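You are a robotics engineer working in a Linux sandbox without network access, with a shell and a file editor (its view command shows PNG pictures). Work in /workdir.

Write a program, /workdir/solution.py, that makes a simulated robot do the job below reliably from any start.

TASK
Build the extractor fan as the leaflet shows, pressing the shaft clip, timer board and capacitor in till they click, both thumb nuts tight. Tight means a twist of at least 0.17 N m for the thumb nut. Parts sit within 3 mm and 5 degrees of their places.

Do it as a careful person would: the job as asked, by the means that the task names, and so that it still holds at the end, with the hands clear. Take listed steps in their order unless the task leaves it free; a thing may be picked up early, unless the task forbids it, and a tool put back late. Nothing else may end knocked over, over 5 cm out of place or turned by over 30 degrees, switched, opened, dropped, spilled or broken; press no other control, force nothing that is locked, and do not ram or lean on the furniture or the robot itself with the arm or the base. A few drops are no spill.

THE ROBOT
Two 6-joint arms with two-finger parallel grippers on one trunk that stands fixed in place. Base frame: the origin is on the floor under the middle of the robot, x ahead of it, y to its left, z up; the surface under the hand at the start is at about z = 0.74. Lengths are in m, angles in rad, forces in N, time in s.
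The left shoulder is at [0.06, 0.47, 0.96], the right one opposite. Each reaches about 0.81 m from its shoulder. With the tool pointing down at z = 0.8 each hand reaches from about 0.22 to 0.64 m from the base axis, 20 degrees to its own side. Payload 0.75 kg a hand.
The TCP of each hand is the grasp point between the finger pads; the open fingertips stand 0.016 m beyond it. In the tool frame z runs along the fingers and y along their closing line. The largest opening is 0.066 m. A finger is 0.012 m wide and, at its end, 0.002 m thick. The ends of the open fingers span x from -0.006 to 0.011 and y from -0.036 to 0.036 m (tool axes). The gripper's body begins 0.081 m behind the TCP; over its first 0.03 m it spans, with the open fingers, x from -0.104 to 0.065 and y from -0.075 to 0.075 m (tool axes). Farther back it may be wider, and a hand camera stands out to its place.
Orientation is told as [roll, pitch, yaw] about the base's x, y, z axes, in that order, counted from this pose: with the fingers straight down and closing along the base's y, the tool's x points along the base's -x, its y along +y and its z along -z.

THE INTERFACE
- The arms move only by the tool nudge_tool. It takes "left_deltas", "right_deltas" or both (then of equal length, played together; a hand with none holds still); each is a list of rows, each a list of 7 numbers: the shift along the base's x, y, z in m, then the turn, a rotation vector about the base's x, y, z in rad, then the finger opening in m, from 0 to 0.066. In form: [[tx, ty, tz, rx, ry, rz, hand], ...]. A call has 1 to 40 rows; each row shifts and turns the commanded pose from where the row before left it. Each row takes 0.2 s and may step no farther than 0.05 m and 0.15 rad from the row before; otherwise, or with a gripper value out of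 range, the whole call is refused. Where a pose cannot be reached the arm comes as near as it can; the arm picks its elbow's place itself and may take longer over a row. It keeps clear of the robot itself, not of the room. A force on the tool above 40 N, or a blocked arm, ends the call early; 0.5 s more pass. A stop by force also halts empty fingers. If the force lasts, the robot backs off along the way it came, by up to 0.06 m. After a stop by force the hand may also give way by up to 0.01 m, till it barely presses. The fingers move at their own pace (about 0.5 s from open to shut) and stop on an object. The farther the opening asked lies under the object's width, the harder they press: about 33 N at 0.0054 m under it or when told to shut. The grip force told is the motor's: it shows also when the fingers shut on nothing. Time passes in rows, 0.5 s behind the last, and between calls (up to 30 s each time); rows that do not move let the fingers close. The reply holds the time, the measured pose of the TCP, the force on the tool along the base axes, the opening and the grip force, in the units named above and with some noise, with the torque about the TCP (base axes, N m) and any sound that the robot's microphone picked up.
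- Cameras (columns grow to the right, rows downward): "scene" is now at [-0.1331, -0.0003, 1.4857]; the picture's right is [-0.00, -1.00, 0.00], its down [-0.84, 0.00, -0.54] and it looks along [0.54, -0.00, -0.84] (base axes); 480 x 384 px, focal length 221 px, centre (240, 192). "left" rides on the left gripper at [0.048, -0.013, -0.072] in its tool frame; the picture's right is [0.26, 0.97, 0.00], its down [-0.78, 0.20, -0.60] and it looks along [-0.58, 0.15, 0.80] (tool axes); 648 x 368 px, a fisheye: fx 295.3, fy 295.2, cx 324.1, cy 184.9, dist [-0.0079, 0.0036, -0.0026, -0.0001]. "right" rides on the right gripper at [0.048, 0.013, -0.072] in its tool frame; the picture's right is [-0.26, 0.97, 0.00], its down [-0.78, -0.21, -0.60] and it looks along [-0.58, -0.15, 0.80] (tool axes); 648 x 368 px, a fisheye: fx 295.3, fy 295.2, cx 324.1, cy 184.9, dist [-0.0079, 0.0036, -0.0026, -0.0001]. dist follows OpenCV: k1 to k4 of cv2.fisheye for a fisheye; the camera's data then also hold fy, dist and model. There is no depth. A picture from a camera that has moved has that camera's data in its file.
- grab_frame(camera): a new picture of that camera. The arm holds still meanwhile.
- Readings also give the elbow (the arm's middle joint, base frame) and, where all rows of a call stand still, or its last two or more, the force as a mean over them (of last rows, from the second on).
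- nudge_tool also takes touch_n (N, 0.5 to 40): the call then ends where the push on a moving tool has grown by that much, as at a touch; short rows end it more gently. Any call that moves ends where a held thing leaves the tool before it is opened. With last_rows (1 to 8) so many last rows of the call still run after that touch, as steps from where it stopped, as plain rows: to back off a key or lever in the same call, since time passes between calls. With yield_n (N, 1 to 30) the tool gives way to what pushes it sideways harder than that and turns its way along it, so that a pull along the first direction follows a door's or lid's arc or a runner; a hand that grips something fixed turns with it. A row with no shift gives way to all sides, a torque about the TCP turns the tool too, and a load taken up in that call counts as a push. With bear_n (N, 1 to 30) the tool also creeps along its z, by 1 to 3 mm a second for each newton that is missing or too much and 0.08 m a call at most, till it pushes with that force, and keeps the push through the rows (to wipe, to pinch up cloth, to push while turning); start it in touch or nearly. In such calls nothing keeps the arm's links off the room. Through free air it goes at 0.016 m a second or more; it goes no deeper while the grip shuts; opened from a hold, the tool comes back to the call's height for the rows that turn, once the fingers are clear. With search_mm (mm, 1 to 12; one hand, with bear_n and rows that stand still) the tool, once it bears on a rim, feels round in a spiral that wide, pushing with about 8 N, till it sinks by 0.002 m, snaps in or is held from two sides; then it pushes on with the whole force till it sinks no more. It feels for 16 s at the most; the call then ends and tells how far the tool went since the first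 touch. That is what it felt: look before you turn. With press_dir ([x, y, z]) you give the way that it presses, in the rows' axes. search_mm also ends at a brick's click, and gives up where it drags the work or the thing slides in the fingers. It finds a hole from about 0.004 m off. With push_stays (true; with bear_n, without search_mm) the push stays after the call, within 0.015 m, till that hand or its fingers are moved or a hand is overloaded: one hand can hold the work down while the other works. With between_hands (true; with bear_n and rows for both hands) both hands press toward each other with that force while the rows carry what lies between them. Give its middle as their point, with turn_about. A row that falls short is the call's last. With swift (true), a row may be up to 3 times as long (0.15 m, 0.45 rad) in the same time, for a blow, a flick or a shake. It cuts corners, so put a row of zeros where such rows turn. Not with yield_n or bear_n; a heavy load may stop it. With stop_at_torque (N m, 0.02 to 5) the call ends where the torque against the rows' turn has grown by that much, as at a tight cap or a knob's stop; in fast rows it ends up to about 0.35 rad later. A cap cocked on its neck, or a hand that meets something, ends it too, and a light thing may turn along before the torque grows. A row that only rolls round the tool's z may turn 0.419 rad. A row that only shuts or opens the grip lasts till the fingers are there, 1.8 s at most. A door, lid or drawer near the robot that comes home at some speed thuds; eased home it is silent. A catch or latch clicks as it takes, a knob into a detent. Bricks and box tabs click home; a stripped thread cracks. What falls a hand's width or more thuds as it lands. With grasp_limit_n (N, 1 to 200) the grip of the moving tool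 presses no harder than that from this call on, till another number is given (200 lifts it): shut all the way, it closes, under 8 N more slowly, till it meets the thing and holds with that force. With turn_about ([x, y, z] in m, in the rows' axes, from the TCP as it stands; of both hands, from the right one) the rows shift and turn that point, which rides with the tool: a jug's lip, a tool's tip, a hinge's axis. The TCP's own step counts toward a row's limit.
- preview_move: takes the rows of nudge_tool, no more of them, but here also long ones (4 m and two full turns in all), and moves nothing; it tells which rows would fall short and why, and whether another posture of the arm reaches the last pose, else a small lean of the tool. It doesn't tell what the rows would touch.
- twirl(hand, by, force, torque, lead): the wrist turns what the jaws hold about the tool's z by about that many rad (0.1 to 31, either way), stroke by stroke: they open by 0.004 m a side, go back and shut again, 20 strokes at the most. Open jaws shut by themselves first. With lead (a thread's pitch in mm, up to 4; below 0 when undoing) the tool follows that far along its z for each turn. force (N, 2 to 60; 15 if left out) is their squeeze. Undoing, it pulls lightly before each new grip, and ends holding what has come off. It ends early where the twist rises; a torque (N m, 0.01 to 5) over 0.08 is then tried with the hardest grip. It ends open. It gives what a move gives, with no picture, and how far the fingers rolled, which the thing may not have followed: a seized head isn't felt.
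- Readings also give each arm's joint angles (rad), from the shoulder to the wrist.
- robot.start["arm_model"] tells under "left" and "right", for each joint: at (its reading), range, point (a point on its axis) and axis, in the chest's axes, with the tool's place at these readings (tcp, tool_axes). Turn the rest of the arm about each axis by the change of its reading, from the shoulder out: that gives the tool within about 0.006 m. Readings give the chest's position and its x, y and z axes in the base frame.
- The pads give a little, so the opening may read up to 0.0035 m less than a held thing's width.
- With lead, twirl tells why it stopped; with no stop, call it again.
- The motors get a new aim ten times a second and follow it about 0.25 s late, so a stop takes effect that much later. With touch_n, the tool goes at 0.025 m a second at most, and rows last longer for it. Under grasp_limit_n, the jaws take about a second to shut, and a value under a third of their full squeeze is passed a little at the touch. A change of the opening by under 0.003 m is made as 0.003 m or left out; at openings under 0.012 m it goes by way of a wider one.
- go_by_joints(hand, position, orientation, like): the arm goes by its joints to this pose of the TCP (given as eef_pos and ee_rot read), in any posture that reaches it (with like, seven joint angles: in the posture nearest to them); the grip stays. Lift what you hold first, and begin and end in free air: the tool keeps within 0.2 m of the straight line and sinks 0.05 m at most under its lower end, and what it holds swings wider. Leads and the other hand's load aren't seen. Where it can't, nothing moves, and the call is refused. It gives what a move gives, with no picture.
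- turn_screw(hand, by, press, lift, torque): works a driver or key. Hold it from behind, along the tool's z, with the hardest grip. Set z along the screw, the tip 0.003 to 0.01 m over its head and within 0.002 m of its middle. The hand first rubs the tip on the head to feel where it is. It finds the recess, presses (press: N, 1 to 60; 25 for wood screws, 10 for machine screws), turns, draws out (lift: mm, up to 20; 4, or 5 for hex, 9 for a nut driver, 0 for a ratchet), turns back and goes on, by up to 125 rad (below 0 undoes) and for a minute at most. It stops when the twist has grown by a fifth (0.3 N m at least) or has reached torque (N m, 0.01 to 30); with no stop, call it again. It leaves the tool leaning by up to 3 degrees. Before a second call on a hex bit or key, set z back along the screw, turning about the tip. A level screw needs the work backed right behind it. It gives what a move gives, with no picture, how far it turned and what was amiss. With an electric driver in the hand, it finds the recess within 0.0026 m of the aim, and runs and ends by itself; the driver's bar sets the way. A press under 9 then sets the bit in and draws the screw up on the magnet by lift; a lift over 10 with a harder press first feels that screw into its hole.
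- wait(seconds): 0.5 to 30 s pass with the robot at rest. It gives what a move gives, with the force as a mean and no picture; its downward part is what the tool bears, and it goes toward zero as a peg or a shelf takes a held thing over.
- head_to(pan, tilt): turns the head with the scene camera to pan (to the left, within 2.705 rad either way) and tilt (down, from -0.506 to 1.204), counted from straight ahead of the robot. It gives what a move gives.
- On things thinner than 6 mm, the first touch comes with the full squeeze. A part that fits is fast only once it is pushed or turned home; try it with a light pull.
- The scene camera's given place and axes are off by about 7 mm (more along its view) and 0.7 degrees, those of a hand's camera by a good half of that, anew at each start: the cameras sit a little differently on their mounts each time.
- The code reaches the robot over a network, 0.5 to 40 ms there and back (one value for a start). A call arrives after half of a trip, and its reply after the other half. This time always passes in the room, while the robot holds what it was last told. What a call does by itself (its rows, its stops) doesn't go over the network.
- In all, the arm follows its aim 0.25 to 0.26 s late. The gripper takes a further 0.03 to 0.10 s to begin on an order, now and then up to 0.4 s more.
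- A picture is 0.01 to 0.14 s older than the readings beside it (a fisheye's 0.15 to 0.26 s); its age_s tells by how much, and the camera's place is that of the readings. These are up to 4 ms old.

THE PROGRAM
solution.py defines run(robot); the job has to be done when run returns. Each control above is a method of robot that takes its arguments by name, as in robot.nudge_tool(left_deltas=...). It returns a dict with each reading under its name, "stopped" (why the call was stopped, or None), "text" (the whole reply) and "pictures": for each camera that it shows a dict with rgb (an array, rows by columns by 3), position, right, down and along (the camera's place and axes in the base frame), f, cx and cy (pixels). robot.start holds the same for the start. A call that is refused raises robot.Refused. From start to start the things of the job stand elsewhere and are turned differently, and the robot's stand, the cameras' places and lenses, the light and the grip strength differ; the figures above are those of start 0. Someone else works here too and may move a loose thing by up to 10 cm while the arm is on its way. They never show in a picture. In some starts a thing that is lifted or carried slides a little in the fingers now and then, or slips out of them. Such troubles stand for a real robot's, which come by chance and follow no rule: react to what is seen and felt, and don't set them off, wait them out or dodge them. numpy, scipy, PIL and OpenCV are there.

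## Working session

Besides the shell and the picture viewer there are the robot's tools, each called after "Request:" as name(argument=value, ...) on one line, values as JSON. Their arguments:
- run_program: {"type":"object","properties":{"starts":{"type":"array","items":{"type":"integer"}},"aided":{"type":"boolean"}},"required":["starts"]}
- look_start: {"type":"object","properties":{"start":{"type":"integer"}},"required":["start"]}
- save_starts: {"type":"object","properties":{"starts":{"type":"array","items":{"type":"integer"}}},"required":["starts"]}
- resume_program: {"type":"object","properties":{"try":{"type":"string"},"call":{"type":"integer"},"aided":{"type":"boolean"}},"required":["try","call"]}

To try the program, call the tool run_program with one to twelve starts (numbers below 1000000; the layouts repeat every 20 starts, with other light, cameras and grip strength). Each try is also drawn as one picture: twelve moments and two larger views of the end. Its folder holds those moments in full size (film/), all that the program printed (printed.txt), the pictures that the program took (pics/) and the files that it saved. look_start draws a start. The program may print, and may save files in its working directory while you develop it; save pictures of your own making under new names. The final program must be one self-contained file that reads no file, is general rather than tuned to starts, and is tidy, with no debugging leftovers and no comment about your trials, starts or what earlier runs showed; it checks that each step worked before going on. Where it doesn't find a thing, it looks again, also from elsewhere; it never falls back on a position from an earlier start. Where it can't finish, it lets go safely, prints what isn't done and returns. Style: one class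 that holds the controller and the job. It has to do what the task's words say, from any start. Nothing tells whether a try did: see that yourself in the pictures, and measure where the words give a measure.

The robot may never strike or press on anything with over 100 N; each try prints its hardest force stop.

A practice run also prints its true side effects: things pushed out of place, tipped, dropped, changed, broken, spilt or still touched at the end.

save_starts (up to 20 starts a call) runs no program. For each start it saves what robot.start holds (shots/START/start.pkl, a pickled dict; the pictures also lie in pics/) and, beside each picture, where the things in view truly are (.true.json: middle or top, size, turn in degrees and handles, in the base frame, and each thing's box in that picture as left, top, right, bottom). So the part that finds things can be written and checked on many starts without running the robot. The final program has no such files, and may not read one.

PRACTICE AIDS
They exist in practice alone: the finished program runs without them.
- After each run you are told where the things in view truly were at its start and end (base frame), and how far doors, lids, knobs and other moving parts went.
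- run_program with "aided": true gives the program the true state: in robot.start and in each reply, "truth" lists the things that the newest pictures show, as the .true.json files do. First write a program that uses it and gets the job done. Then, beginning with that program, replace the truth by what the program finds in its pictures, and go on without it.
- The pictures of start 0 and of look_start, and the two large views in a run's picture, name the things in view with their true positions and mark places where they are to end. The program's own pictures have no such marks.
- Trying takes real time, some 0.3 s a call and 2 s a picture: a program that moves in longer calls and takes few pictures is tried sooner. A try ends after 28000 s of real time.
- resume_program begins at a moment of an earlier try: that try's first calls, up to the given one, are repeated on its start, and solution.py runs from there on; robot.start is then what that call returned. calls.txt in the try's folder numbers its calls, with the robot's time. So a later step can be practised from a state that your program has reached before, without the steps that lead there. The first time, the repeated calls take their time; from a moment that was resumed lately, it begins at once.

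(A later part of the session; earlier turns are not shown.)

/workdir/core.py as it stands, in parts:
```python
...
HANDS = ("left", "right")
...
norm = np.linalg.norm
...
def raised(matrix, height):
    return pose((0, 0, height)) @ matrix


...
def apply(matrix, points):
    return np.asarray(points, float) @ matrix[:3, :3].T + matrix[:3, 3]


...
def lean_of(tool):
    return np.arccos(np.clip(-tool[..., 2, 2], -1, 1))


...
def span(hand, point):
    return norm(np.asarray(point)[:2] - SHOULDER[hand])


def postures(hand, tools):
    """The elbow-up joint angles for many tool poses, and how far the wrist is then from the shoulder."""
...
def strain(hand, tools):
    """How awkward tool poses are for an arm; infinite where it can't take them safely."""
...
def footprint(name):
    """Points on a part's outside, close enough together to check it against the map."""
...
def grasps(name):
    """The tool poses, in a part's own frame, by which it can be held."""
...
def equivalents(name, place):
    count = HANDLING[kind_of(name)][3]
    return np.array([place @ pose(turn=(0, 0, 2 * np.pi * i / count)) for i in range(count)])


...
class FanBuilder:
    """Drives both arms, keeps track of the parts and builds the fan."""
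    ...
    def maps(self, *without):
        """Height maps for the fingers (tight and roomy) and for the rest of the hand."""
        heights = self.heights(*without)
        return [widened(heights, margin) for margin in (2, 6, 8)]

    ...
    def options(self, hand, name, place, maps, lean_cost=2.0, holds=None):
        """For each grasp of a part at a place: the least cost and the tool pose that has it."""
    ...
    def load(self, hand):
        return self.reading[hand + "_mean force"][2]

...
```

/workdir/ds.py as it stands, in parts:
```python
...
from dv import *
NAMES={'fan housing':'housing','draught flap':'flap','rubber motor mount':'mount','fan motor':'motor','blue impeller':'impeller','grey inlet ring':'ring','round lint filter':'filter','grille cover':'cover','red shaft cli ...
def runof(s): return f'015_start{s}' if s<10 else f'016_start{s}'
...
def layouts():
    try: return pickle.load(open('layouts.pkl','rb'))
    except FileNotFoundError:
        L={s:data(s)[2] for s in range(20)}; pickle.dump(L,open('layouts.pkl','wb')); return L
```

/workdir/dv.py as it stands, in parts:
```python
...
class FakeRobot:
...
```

```bash
cd /workdir && cat > t32.py <<'E'
from ds import *
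L=layouts()
for s,n in ((4,'capacitor'),(4,'clip'),(7,'cover'),(19,'cover'),(10,'capacitor'),(11,'capacitor'),(15,'capacitor'),(18,'capacitor'),(18,'nut 1')):
    b=FanBuilder(FakeRobot(s)); W=b.where=dict(L[s]); c=apply(W[n],footprint(n).mean(0))
    print(s,n,c.round(),'span',[round(span(h,c)) for h in HANDS],'near',{k:(apply(W[k],footprint(k).mean(0))-c)[:2].round() for k in W if k!=n and norm(W[k][:2,3]-c[:2])<190})
    for wo in ([],['housing'],['housing','flap'],['housing','flap','board'],list(W)):
        m=b.maps(n,*wo); print('   without',wo[:4],[b.options(h,n,W[n],m)[0].min().round(1) for h in HANDS])
    tools=(equivalents(n,W[n])[None]@np.array(grasps(n))[:,None]).reshape(-1,4,4)
    for h in HANDS:
        j,far=postures(h,tools); k=far.argmin(); print('   ',h,far[k].round(),j[k],lean_of(tools[k]).round(2),strain(h,tools[k][None]),strain(h,raised(tools[k][None],45)))
print(b.chain['left']['range'])
E
python3 t32.py
```

```text
4 capacitor [621. -40. 752.] span [758, 707] near {'flap': array([-177.,  -52.]), 'cover': array([  15., -163.]), 'clip': array([-19., 112.]), 'board': array([-137.,  -45.]), 'nut 1': array([-137.,   40.]), 'holder': array([-155.,  -48.])}
   without [] [np.float64(inf), np.float64(inf)]
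   without ['housing'] [np.float64(inf), np.float64(inf)]
   without ['housing', 'flap'] [np.float64(inf), np.float64(inf)]
   without ['housing', 'flap', 'board'] [np.float64(inf), np.float64(1.7)]
   without ['housing', 'flap', 'mount', 'motor'] [np.float64(inf), np.float64(1.7)]
    left 575.0 [0.73 1.33 0.83 3.03 0.35 1.58] 1.33 [inf] [inf]
    right 531.0 [ 0.75  1.28  1.2  -2.75  0.94 -2.86] 1.57 [inf] [inf]
4 clip [602.  72. 746.] span [672, 767] near {'housing': array([-134.,   63.]), 'ring': array([ 68., 108.]), 'capacitor': array([  19., -112.]), 'nut 1': array([-118.,  -72.])}
   without [] [np.float64(inf), np.float64(inf)]
   without ['housing'] [np.float64(0.8), np.float64(inf)]
   without ['housing', 'flap'] [np.float64(0.8), np.float64(inf)]
   without ['housing', 'flap', 'board'] [np.float64(0.8), np.float64(inf)]
   without ['housing', 'flap', 'mount', 'motor'] [np.float64(0.8), np.float64(inf)]
    left 529.0 [ 0.61  0.99  1.22  0.58  0.17 -0.66] 0.8 [inf] [inf]
    right 621.0 [ 0.77  1.47  0.2   0.07  0.67 -0.1 ] 0.8 [inf] [inf]
7 cover [696. -97. 760.] span [852, 737] near {'capacitor': array([-157., -117.])}
   without [] [np.float64(inf), np.float64(inf)]
   without ['housing'] [np.float64(inf), np.float64(inf)]
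   without ['housing', 'flap'] [np.float64(inf), np.float64(inf)]
   without ['housing', 'flap', 'board'] [np.float64(inf), np.float64(inf)]
   without ['housing', 'flap', 'mount', 'motor'] [np.float64(inf), np.float64(inf)]
    left 706.0 [ 0.71  1.43  0.2   0.14  0.73 -0.2 ] 0.8 [inf] [inf]
    right 590.0 [ 0.55  1.21  0.65 -0.11  0.49  0.15] 0.8 [inf] [0.57]
19 cover [ 696. -102.  760.] span [855, 735] near {}
   without [] [np.float64(inf), np.float64(inf)]
   without ['housing'] [np.float64(inf), np.float64(inf)]
   without ['housing', 'flap'] [np.float64(inf), np.float64(inf)]
   without ['housing', 'flap', 'board'] [np.float64(inf), np.float64(inf)]
   without ['housing', 'flap', 'mount', 'motor'] [np.float64(inf), np.float64(inf)]
    left 708.0 [ 0.74  1.43  0.2  -0.07  0.72  0.09] 0.8 [inf] [inf]
    right 588.0 [ 0.5   1.2   0.68  0.2   0.48 -0.27] 0.8 [inf] [0.5]
10 capacitor [515.  19. 752.] span [641, 668] near {'housing': array([ 78., 159.]), 'flap': array([-136.,  -32.]), 'cover': array([ 120., -144.]), 'board': array([-95., -33.]), 'holder': array([-113.,  -32.])}
   without [] [np.float64(inf), np.float64(inf)]
   without ['housing'] [np.float64(inf), np.float64(inf)]
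   without ['housing', 'flap'] [np.float64(inf), np.float64(inf)]
   without ['housing', 'flap', 'board'] [np.float64(inf), np.float64(0.9)]
   without ['housing', 'flap', 'mount', 'motor'] [np.float64(inf), np.float64(0.9)]
    left 467.0 [ 0.79  1.05  1.58 -3.06  0.84 -1.76] 1.36 [inf] [inf]
    right 504.0 [0.71 1.04 1.38 2.37 0.52 1.78] 1.15 [inf] [inf]
11 capacitor [641. -27. 752.] span [765, 731] near {'cover': array([ -39., -185.]), 'clip': array([-151.,   61.])}
   without [] [np.float64(inf), np.float64(inf)]
   without ['housing'] [np.float64(inf), np.float64(inf)]
   without ['housing', 'flap'] [np.float64(inf), np.float64(inf)]
   without ['housing', 'flap', 'board'] [np.float64(inf), np.float64(inf)]
   without ['housing', 'flap', 'mount', 'motor'] [np.float64(inf), np.float64(inf)]
    left 591.0 [ 0.79  1.44  0.64 -2.31  0.4  -2.14] 1.36 [inf] [inf]
    right 550.0 [0.61 1.25 1.06 2.83 0.54 1.96] 1.36 [inf] [inf]
15 capacitor [587.   6. 752.] span [702, 710] near {'cover': array([  11., -146.]), 'board': array([-157.,  -26.]), 'holder': array([-174.,  -31.])}
   without [] [np.float64(inf), np.float64(inf)]
   without ['housing'] [np.float64(inf), np.float64(inf)]
   without ['housing', 'flap'] [np.float64(inf), np.float64(inf)]
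   without ['housing', 'flap', 'board'] [np.float64(inf), np.float64(inf)]
   without ['housing', 'flap', 'mount', 'motor'] [np.float64(inf), np.float64(inf)]
    left 530.0 [0.66 1.11 1.2  2.53 0.37 1.73] 1.15 [inf] [inf]
    right 538.0 [0.68 1.13 1.15 2.53 0.34 1.75] 1.15 [inf] [inf]
18 capacitor [601. -40. 752.] span [743, 691] near {'housing': array([-74., 153.])}
   without [] [np.float64(inf), np.float64(inf)]
   without ['housing'] [np.float64(inf), np.float64(inf)]
   without ['housing', 'flap'] [np.float64(inf), np.float64(inf)]
   without ['housing', 'flap', 'board'] [np.float64(inf), np.float64(inf)]
   without ['housing', 'flap', 'mount', 'motor'] [np.float64(inf), np.float64(inf)]
    left 565.0 [ 0.78  1.3   0.94 -2.93  0.46 -1.89] 1.36 [inf] [inf]
    right 544.0 [0.5  1.15 1.1  1.83 0.61 2.21] 1.15 [inf] [inf]
18 nut 1 [697. 162. 747.] span [708, 897] near {'housing': array([-170.,  -49.]), 'motor': array([-121.,  123.])}
   without [] [np.float64(inf), np.float64(inf)]
   without ['housing'] [np.float64(1.6), np.float64(inf)]
   without ['housing', 'flap'] [np.float64(1.6), np.float64(inf)]
   without ['housing', 'flap', 'board'] [np.float64(1.6), np.float64(inf)]
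   without ['housing', 'flap', 'mount', 'motor'] [np.float64(1.6), np.float64(inf)]
    left 562.0 [ 0.43  1.11  0.96  0.29  0.29 -0.36] 0.8 [0.65] [0.52]
    right 750.0 [ 0.78  1.46  0.2  -0.02  0.69  0.03] 0.8 [inf] [inf]
[[-3.05  3.05]
 [-1.82  1.22]
 [ 0.03  3.11]
 [-3.05  3.05]
 [-1.83  2.2 ]
 [-3.05  3.05]]
```

```bash
cd /workdir && for r in 010_start12 010_start16; do echo == $r; grep -E "=====|route|inserted|pressed|seated|TRUE|FAILED|!!|grip" runs/$r/out.txt | cut -c1-150; done; grep -A12 "inserted clip\|inserted capacitor\|inserted board\|inserted mount" runs/010_start12/out.txt | grep -E "bear|inserted|!!" | cut -c1-120
```

```text
== 010_start12
[45 126s] ===== mount
[45 126s] route mount left 2.91 0.0 [390.34  53.2  743.  ] True
[57 146s] grip mount 4.6 16.7 [-0.04  0.06 -0.1   0.    0.    0.01]
[83 182s] inserted mount 3.44
[87 187s] pressed mount 3.38 
[92 192s] seated mount [-22.34  -1.23   7.68] 2.05
[92 192s] TRUE mount [-22.69  -0.39  16.  ] -108 2 H (array([374.,  75., 782.]), 101.0)
[92 192s] ===== flap
[92 192s] FAILED there is no way to carry the flap
[92 192s] ===== motor
[92 192s] route motor left 1.79 0.0 [390.46  52.5  743.33] True
[104 210s] grip motor 4.9 32.9 [ 0.56 -0.73 -0.48  0.    0.   -0.  ]
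[139 254s] inserted motor -0.4
[144 260s] pressed motor -0.83 
[149 265s] seated motor [-21.59  -0.28   4.84] 0.89
[149 265s] TRUE motor [-21.7   -0.58  27.  ] 71 0 H (array([374.,  74., 782.]), 101.0)
[149 265s] ===== impeller
[149 265s] route impeller left 2.12 0.0 [391.29  52.18 765.02] True
[151 269s] FAILED the impeller is not where it was
[151 269s] ===== clip
[151 269s] route clip right 6.35 0.6 [510. -60. 740.] False
[165 290s] grip clip 13.7 32.8 [-0.02 -2.07  0.21  0.01 -0.    0.  ]
[175 303s] route clip right 2.52 0.2 [391.04  51.73 781.02] True
[188 318s] grip clip 13.7 32.7 [-0.29 -0.06  0.   -0.    0.   -0.  ]
[211 346s] inserted clip 0.17
[215 351s]   !! nudge_tool None ['heard: snap']
[218 355s] pressed clip -1.26 
[223 360s] seated clip [-21.88  -0.74  40.44] 0.56
[223 360s] TRUE clip [-22.69  -0.39  48.  ] -255 0 H (array([373.,  73., 782.]), 101.0)
[223 360s] ===== capacitor
[223 360s] route capacitor right 13.78 0.35 [ 553.5  -396.62  752.5 ] False
[236 379s] grip capacitor 23.6 32.7 [ 0.43  0.57 -0.85 -0.    0.   -0.  ]
[246 398s] route capacitor right 10.58 0.79 [ 480. -420.  740.] False
[256 411s] grip capacitor 23.6 32.4 [ 0.48 -0.08  0.37 -0.    0.   -0.01]
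[266 429s] route capacitor right 5.48 0.0 [240. -60. 740.] False
[278 444s] grip capacitor 23.6 33.3 [-0.39  0.39 -0.48 -0.   -0.   -0.  ]
[289 462s] route capacitor left 2.86 0.0 [349.1  126.22 743.22] True
[303 484s] grip capacitor 23.2 33.2 [ 1.02 -0.5   0.54  0.   -0.   -0.  ]
[329 517s] inserted capacitor 0.89
[336 526s] pressed capacitor 0.95 
[341 530s] seated capacitor [59.34 25.61  3.36] 0.97
[341 530s] TRUE capacitor [59.93 26.34 31.  ] -25 180 H (array([374.,  71., 782.]), 101.0)
[341 530s] ===== board
[341 530s] route board left 7.22 0.6 [408.63 136.   746.11] True
[354 545s] grip board 0.8 32.8 [ 0.66 -0.32  0.83  0.    0.   -0.  ]
[374 572s] inserted board 1.52
[378 577s]   !! nudge_tool None ['heard: snap']
[381 581s] pressed board 0.34 
[386 586s] seated board [ 59.96 -34.92   6.94] 0.63
[386 586s] TRUE board [ 65.36 -34.82  35.  ] 0 0 H (array([375.,  71., 782.]), 101.0)
[386 586s] ===== ring
[386 586s] route ring left 2.11 0.0 [391.74  48.25 791.03] True
[399 605s] grip ring 50.9 18.5 [-0.12  0.13 -1.09  0.   -0.   -0.  ]
[422 634s] inserted ring 1.17
[426 639s] pressed ring -0.16 
[431 644s] seated ring [-21.79   0.02  49.81] 0.68
[431 644s] TRUE ring [-21.51   0.4   57.  ] -151 0 H (array([376.,  70., 782.]), 101.0)
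[431 644s] ===== filter
[431 644s] route filter right 3.94 0.2 [392.35  48.52 793.16] True
[444 665s] grip filter 55.9 18.4 [-0.73 -1.07  0.16  0.01 -0.   -0.  ]
[469 698s] inserted filter -0.4
[473 702s] pressed filter -0.4 
[478 707s] seated filter [-21.37  -0.17  53.01] 0.03
[478 707s] TRUE filter [-21.51   0.4   60.  ] -122 0 H (array([376.,  70., 782.]), 101.0)
[478 707s] ===== cover
[478 707s] route cover right 4.5 0.4 [388.11  69.55 786.04] True
[489 721s] grip cover 34.6 32.8 [ 1.2   0.78 -0.42 -0.    0.   -0.  ]
[514 754s] inserted cover -0.03
[518 759s] pressed cover -0.01 
[523 764s] seated cover [-0.36 -0.27 46.08] 0.27
[523 764s] TRUE cover [-0.14  0.32 66.  ] -180 0 H (array([376.,  70., 782.]), 101.0)
== 010_start16
[41 110s] ===== mount
[41 110s] route mount left 3.78 0.0 [361.1  110.34 743.  ] True
[55 133s] grip mount 4.6 14.1 [-0.46  1.17  1.82  0.    0.   -0.  ]
[75 164s] inserted mount 2.51
[79 168s] pressed mount 1.3 
[84 173s] seated mount [-23.14  -0.97   6.89] 0.57
[84 173s] TRUE mount [-22.6  -0.3  14. ] -122 4 H (array([354., 132., 782.]), 88.0)
[84 173s] ===== flap
[84 173s] FAILED there is no way to carry the flap
[84 173s] ===== motor
[84 173s] route motor left 1.92 0.0 [361.07 109.31 743.22] True
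[97 192s] grip motor 4.9 23.0 [-0.56  0.06 -0.88 -0.   -0.   -0.  ]
[124 227s] inserted motor 0.59
[129 233s] pressed motor 0.49 
[134 238s] seated motor [-22.01   0.02   4.1 ] 0.76
[134 238s] TRUE motor [-22.6  -0.3  27. ] -203 0 H (array([353., 134., 782.]), 88.0)
[134 238s] ===== impeller
[134 238s] route impeller left 2.24 0.0 [359.97 110.31 765.2 ] True
[145 252s] grip impeller 15.1 23.0 [-0.72 -0.12  0.45  0.   -0.   -0.  ]
[171 289s] inserted impeller 0.97
[175 293s] pressed impeller 0.99 
[180 298s] seated impeller [-22.82  -0.68  26.13] 0.45
[180 298s] TRUE impeller [-22.6  -0.3  36. ] -135 0 H (array([353., 134., 782.]), 88.0)
[180 298s] ===== clip
[180 298s] route clip left 2.22 0.0 [360.6  109.78 781.1 ] True
[182 304s] FAILED the clip is not where it was
[182 304s] ===== capacitor
[182 304s] route capacitor left 10.16 0.0 [420.  273.  752.5] False
[195 321s] grip capacitor 23.8 22.9 [-1.86 -0.56 -1.46  0.   -0.   -0.  ]
[205 339s] route capacitor left 7.81 0.79 [420. 300. 740.] False
[215 352s] grip capacitor 23.5 22.8 [-0.07 -0.13 -0.1   0.    0.    0.  ]
[224 369s] route capacitor left 2.73 0.0 [337.15 193.55 743.07] True
[237 384s] grip capacitor 23.5 23.1 [-0.44 -0.08 -0.88 -0.    0.   -0.  ]
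[259 412s] inserted capacitor -0.33
[266 421s] pressed capacitor -1.62 
[271 427s] seated capacitor [60.78 26.52  2.43] 0.43
[271 427s] TRUE capacitor [60.51 26.62 31.  ] -160 180 H (array([353., 133., 782.]), 88.0)
[271 427s] ===== board
[271 427s] FAILED there is no way to carry the board
[271 427s] ===== ring
[271 427s] route ring left 1.99 0.0 [360.26 109.54 791.02] True
[283 442s] grip ring 49.6 18.0 [-0.42  0.61  0.2  -0.    0.    0.  ]
[309 474s] inserted ring -0.45
[313 478s] pressed ring -0.66 
[318 483s] seated ring [-22.05  -0.1   50.11] 0.12
[318 483s] TRUE ring [-21.6   -0.26  57.  ] -150 0 H (array([353., 133., 782.]), 88.0)
[318 483s] ===== filter
[318 483s] route filter right 5.07 0.0 [330. -30. 740.] False
[332 504s] grip filter 56.5 18.5 [-1.14  0.61  0.72 -0.   -0.01  0.  ]
[341 518s] route filter left 2.74 0.0 [360.14 109.84 793.3 ] True
[352 538s] grip filter 57.1 18.1 [ 0.08 -0.06  0.33 -0.    0.    0.  ]
[376 567s] inserted filter 0.01
[380 572s] pressed filter -0.19 
[385 576s] seated filter [-22.19   0.09  53.22] 0.17
[385 576s] TRUE filter [-22.6  -0.3  60. ] -45 0 H (array([353., 133., 782.]), 88.0)
[385 576s] ===== cover
[385 576s] route cover right 7.27 0.6 [360.76 131.82 786.27] True
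[399 598s] grip cover 34.5 23.0 [ 0.4  -0.97  0.82  0.01  0.    0.  ]
[433 644s] inserted cover -0.2
[437 648s] pressed cover -0.04 
[442 653s] seated cover [ 0.27  0.08 46.02] 0.16
[442 653s] TRUE cover [ 0.42 -0.49 67.  ] 0 0 H (array([353., 133., 782.]), 88.0)
[83 182s] inserted mount 3.44
[85 184s] bear 6.0 [ 0.15 -0.17  3.38] [0.92, -0.9, 0.92]
[86 185s] bear 6 [ 0.15 -0.17  3.38] [-0.18, 0.23, 0.73]
[211 346s] inserted clip 0.17
[213 348s] bear 6.0 [0.15 0.55 0.26] [-0.08, -1.43, 7.2]
[214 349s] bear 12.0 [0.28 0.23 0.22] [3.1, 5.19, 7.42]
[215 351s]   !! nudge_tool None ['heard: snap']
[215 351s] bear 18.0 [ 0.57  0.24 -1.26] [0.34, 0.7, 19.91]
[216 352s] bear 24.0 [ 0.57  0.23 -1.26] [2.11, 2.28, 21.55]
[217 354s] bear 24 [ 0.57  0.23 -1.26] [1.68, 1.45, 21.41]
[329 517s] inserted capacitor 0.89
[331 518s] bear 6.0 [ 0.22 -1.06  0.97] [-0.86, 1.12, 6.87]
[332 520s] bear 12.0 [ 0.21 -1.07  0.97] [0.27, 0.91, 10.92]
[333 521s] bear 18.0 [ 0.31 -0.87  0.96] [0.04, 0.32, 18.89]
[334 523s] bear 24.0 [ 0.31 -0.77  0.97] [2.51, -2.09, 20.73]
[335 524s] bear 24 [ 0.31 -0.87  0.95] [-0.25, 0.99, 23.39]
[374 572s] inserted board 1.52
[376 574s] bear 6.0 [ 0.8  -0.5   1.41] [-1.69, 1.17, 8.01]
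[377 575s] bear 12.0 [ 0.9  -0.39  1.21] [0.12, 0.11, 14.21]
[378 577s]   !! nudge_tool None ['heard: snap']
[378 577s] bear 18.0 [ 1.5  -0.6   0.41] [-0.07, 2.0, 22.62]
[379 578s] bear 24.0 [ 1.43 -0.49  0.34] [3.09, -0.87, 22.03]
[380 580s] bear 24 [ 1.72 -0.59  0.34] [-2.82, 3.79, 29.59]
```

```bash
cd /workdir && ls runs/004_start19/pics | head -80 | tr '\n' ' '; ls pics | tr '\n' ' '; cat runs/014_start12/printed.txt | head -30; cat runs/014_start12/out.txt | cut -c1-600 | head -20
```

```text
000_left.json 000_left.png 000_right.json 000_right.png 000_scene.json 000_scene.png 003_left.json 003_left.png 006_left.json 006_left.png 008_left.json 008_left.png 010_left.json 010_left.png 013_left.json 013_left.png 015_left.json 015_left.png 017_left.json 017_left.png 020_left.json 020_left.png 022_left.json 022_left.png 024_left.json 024_left.png 026_left.json 026_left.png 029_left.json 029_left.png 031_left.json 031_left.png 035_left.json 035_left.png 037_left.json 037_left.png 041_left.json 041_left.png 043_left.json 043_left.png 047_left.json 047_left.png 049_left.json 049_left.png 052_left.json 052_left.png 055_left.json 055_left.png 059_left.json 059_left.png 061_left.json 061_left.png 064_left.json 064_left.png 067_left.json 067_left.png 070_left.json 070_left.png 072_left.json 072_left.png 079_left.json 079_left.png 084_left.json 084_left.png 089_left.json 089_left.png 093_left.json 093_left.png 098_left.json 098_left.png 103_left.json 103_left.png 108_left.json 108_left.png 113_left.json 113_left.png 117_left.json 117_left.png 123_right.json 123_right.png a.png all_scene.png b.png m.png m1.png m2.png [658 1026s] lower [ 5.46 -1.24  6.52] [-2.58, -5.65, 9.22]
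[659 1027s] lower [ 5.89 -0.51  6.31] [0.21, -0.82, 7.26]
[660 1029s] lower [ 6.1  -0.21  6.31] [-0.03, -3.0, 8.54]
[661 1031s] lower [6.2  0.   6.42] [1.38, -1.0, 6.22]
[662 1033s] lower [6.54 0.34 6.45] [2.25, 0.97, 5.92]
[663 1035s] lower [6.19 0.13 6.64] [2.13, 0.54, 4.04]
[664 1037s] lower [ 5.89 -0.41  6.52] [2.11, 0.34, 4.81]
[665 1039s] lower [ 5.79 -0.05  6.56] [0.95, -0.75, 5.64]
[666 1041s] lower [5.9  0.12 6.63] [0.86, -0.12, 5.26]
[667 1043s] lower [5.71 0.1  6.51] [-0.23, 0.33, 5.44]
[668 1045s] lower [5.7  0.12 6.53] [0.57, -0.08, 6.58]
[669 1047s] lower [5.7  0.11 6.62] [2.08, 0.32, 7.56]
[670 1048s] lower [5.71 0.18 6.7 ] [0.67, -0.39, 5.89]
[671 1050s] lower [ 5.58 -0.07  6.75] [1.24, 0.42, 6.22]
[672 1052s] lower [5.61 0.12 6.72] [1.45, -0.42, 5.52]
[673 1054s] lower [ 5.52 -0.01  6.59] [-0.07, -0.25, 7.88]
[674 1056s] lower [5.72 0.19 6.69] [0.08, -2.6, 7.4]
[675 1058s] lower [5.83 0.39 6.68] [1.11, -0.72, 7.6]
[676 1060s] lower [5.62 0.18 6.68] [0.45, 0.36, 7.17]
[677 1062s] lower [5.72 0.38 6.69] [0.21, -0.59, 6.5]
```

```bash
cd /workdir && cat > t31.py <<'E'
from ds import *
for r in sys.argv[1:]:
    d=pickle.load(open(f'runs/{r}/views.pkl','rb')); last={}
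    for v in d['views']:
        for t in v['truth']:
            if t['name']=='thumb nut': continue
            c=np.array(t['centre'])*1000
            if t['name'] in last and norm(c-last[t['name']][0])>15 and abs(c[2]-last[t['name']][0][2])<2 and not any(v['held'].values()) : print(r,t['name'],last[t['name']],'->',v['n'],c,t['yaw'],'tool',v['tool'][:3,3].round())
            last[t['name']]=c,v['n'],t['yaw'],v['tool'][:3,3].round()
E
python3 t31.py 010_start12 010_start16 009_start16 2>&1 | cut -c1-250; python3 - <<'E'
import pickle,numpy as np
for r in ('008_start12','008_start16','008_start19'):
    d=pickle.load(open(f'/workdir/runs/{r}/views.pkl','rb')); last={}
    for v in d['views']:
        for t in v['truth']:
            if t['name']=='thumb nut': continue
            c=np.array(t['centre'])*1000
            if t['name'] in last and np.linalg.norm(c-last[t['name']][0])>15: print(r,t['name'],last[t['name']],'->',v['n'],c,v.get('name'),v['tool'][:3,3].round())
            last[t['name']]=c,v['n'],v.get('name'),v['tool'][:3,3].round()
E
```

```text
010_start12 blue impeller (array([355., 378., 750.]), 149, 155.0, array([392.,  52., 823.])) -> 151 [294. 375. 750.] 154.0 tool [358. 377. 805.]
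010_start16 red shaft clip (array([579., 484., 746.]), 147, 155.0, array([349., 480., 793.])) -> 182 [531. 520. 746.] 165.0 tool [581. 483. 791.]
008_start16 blue impeller (array([345., 480., 750.]), 119, 'motor', array([353., 354., 821.])) -> 129 [406. 481. 750.] impeller [345. 480. 795.]
```

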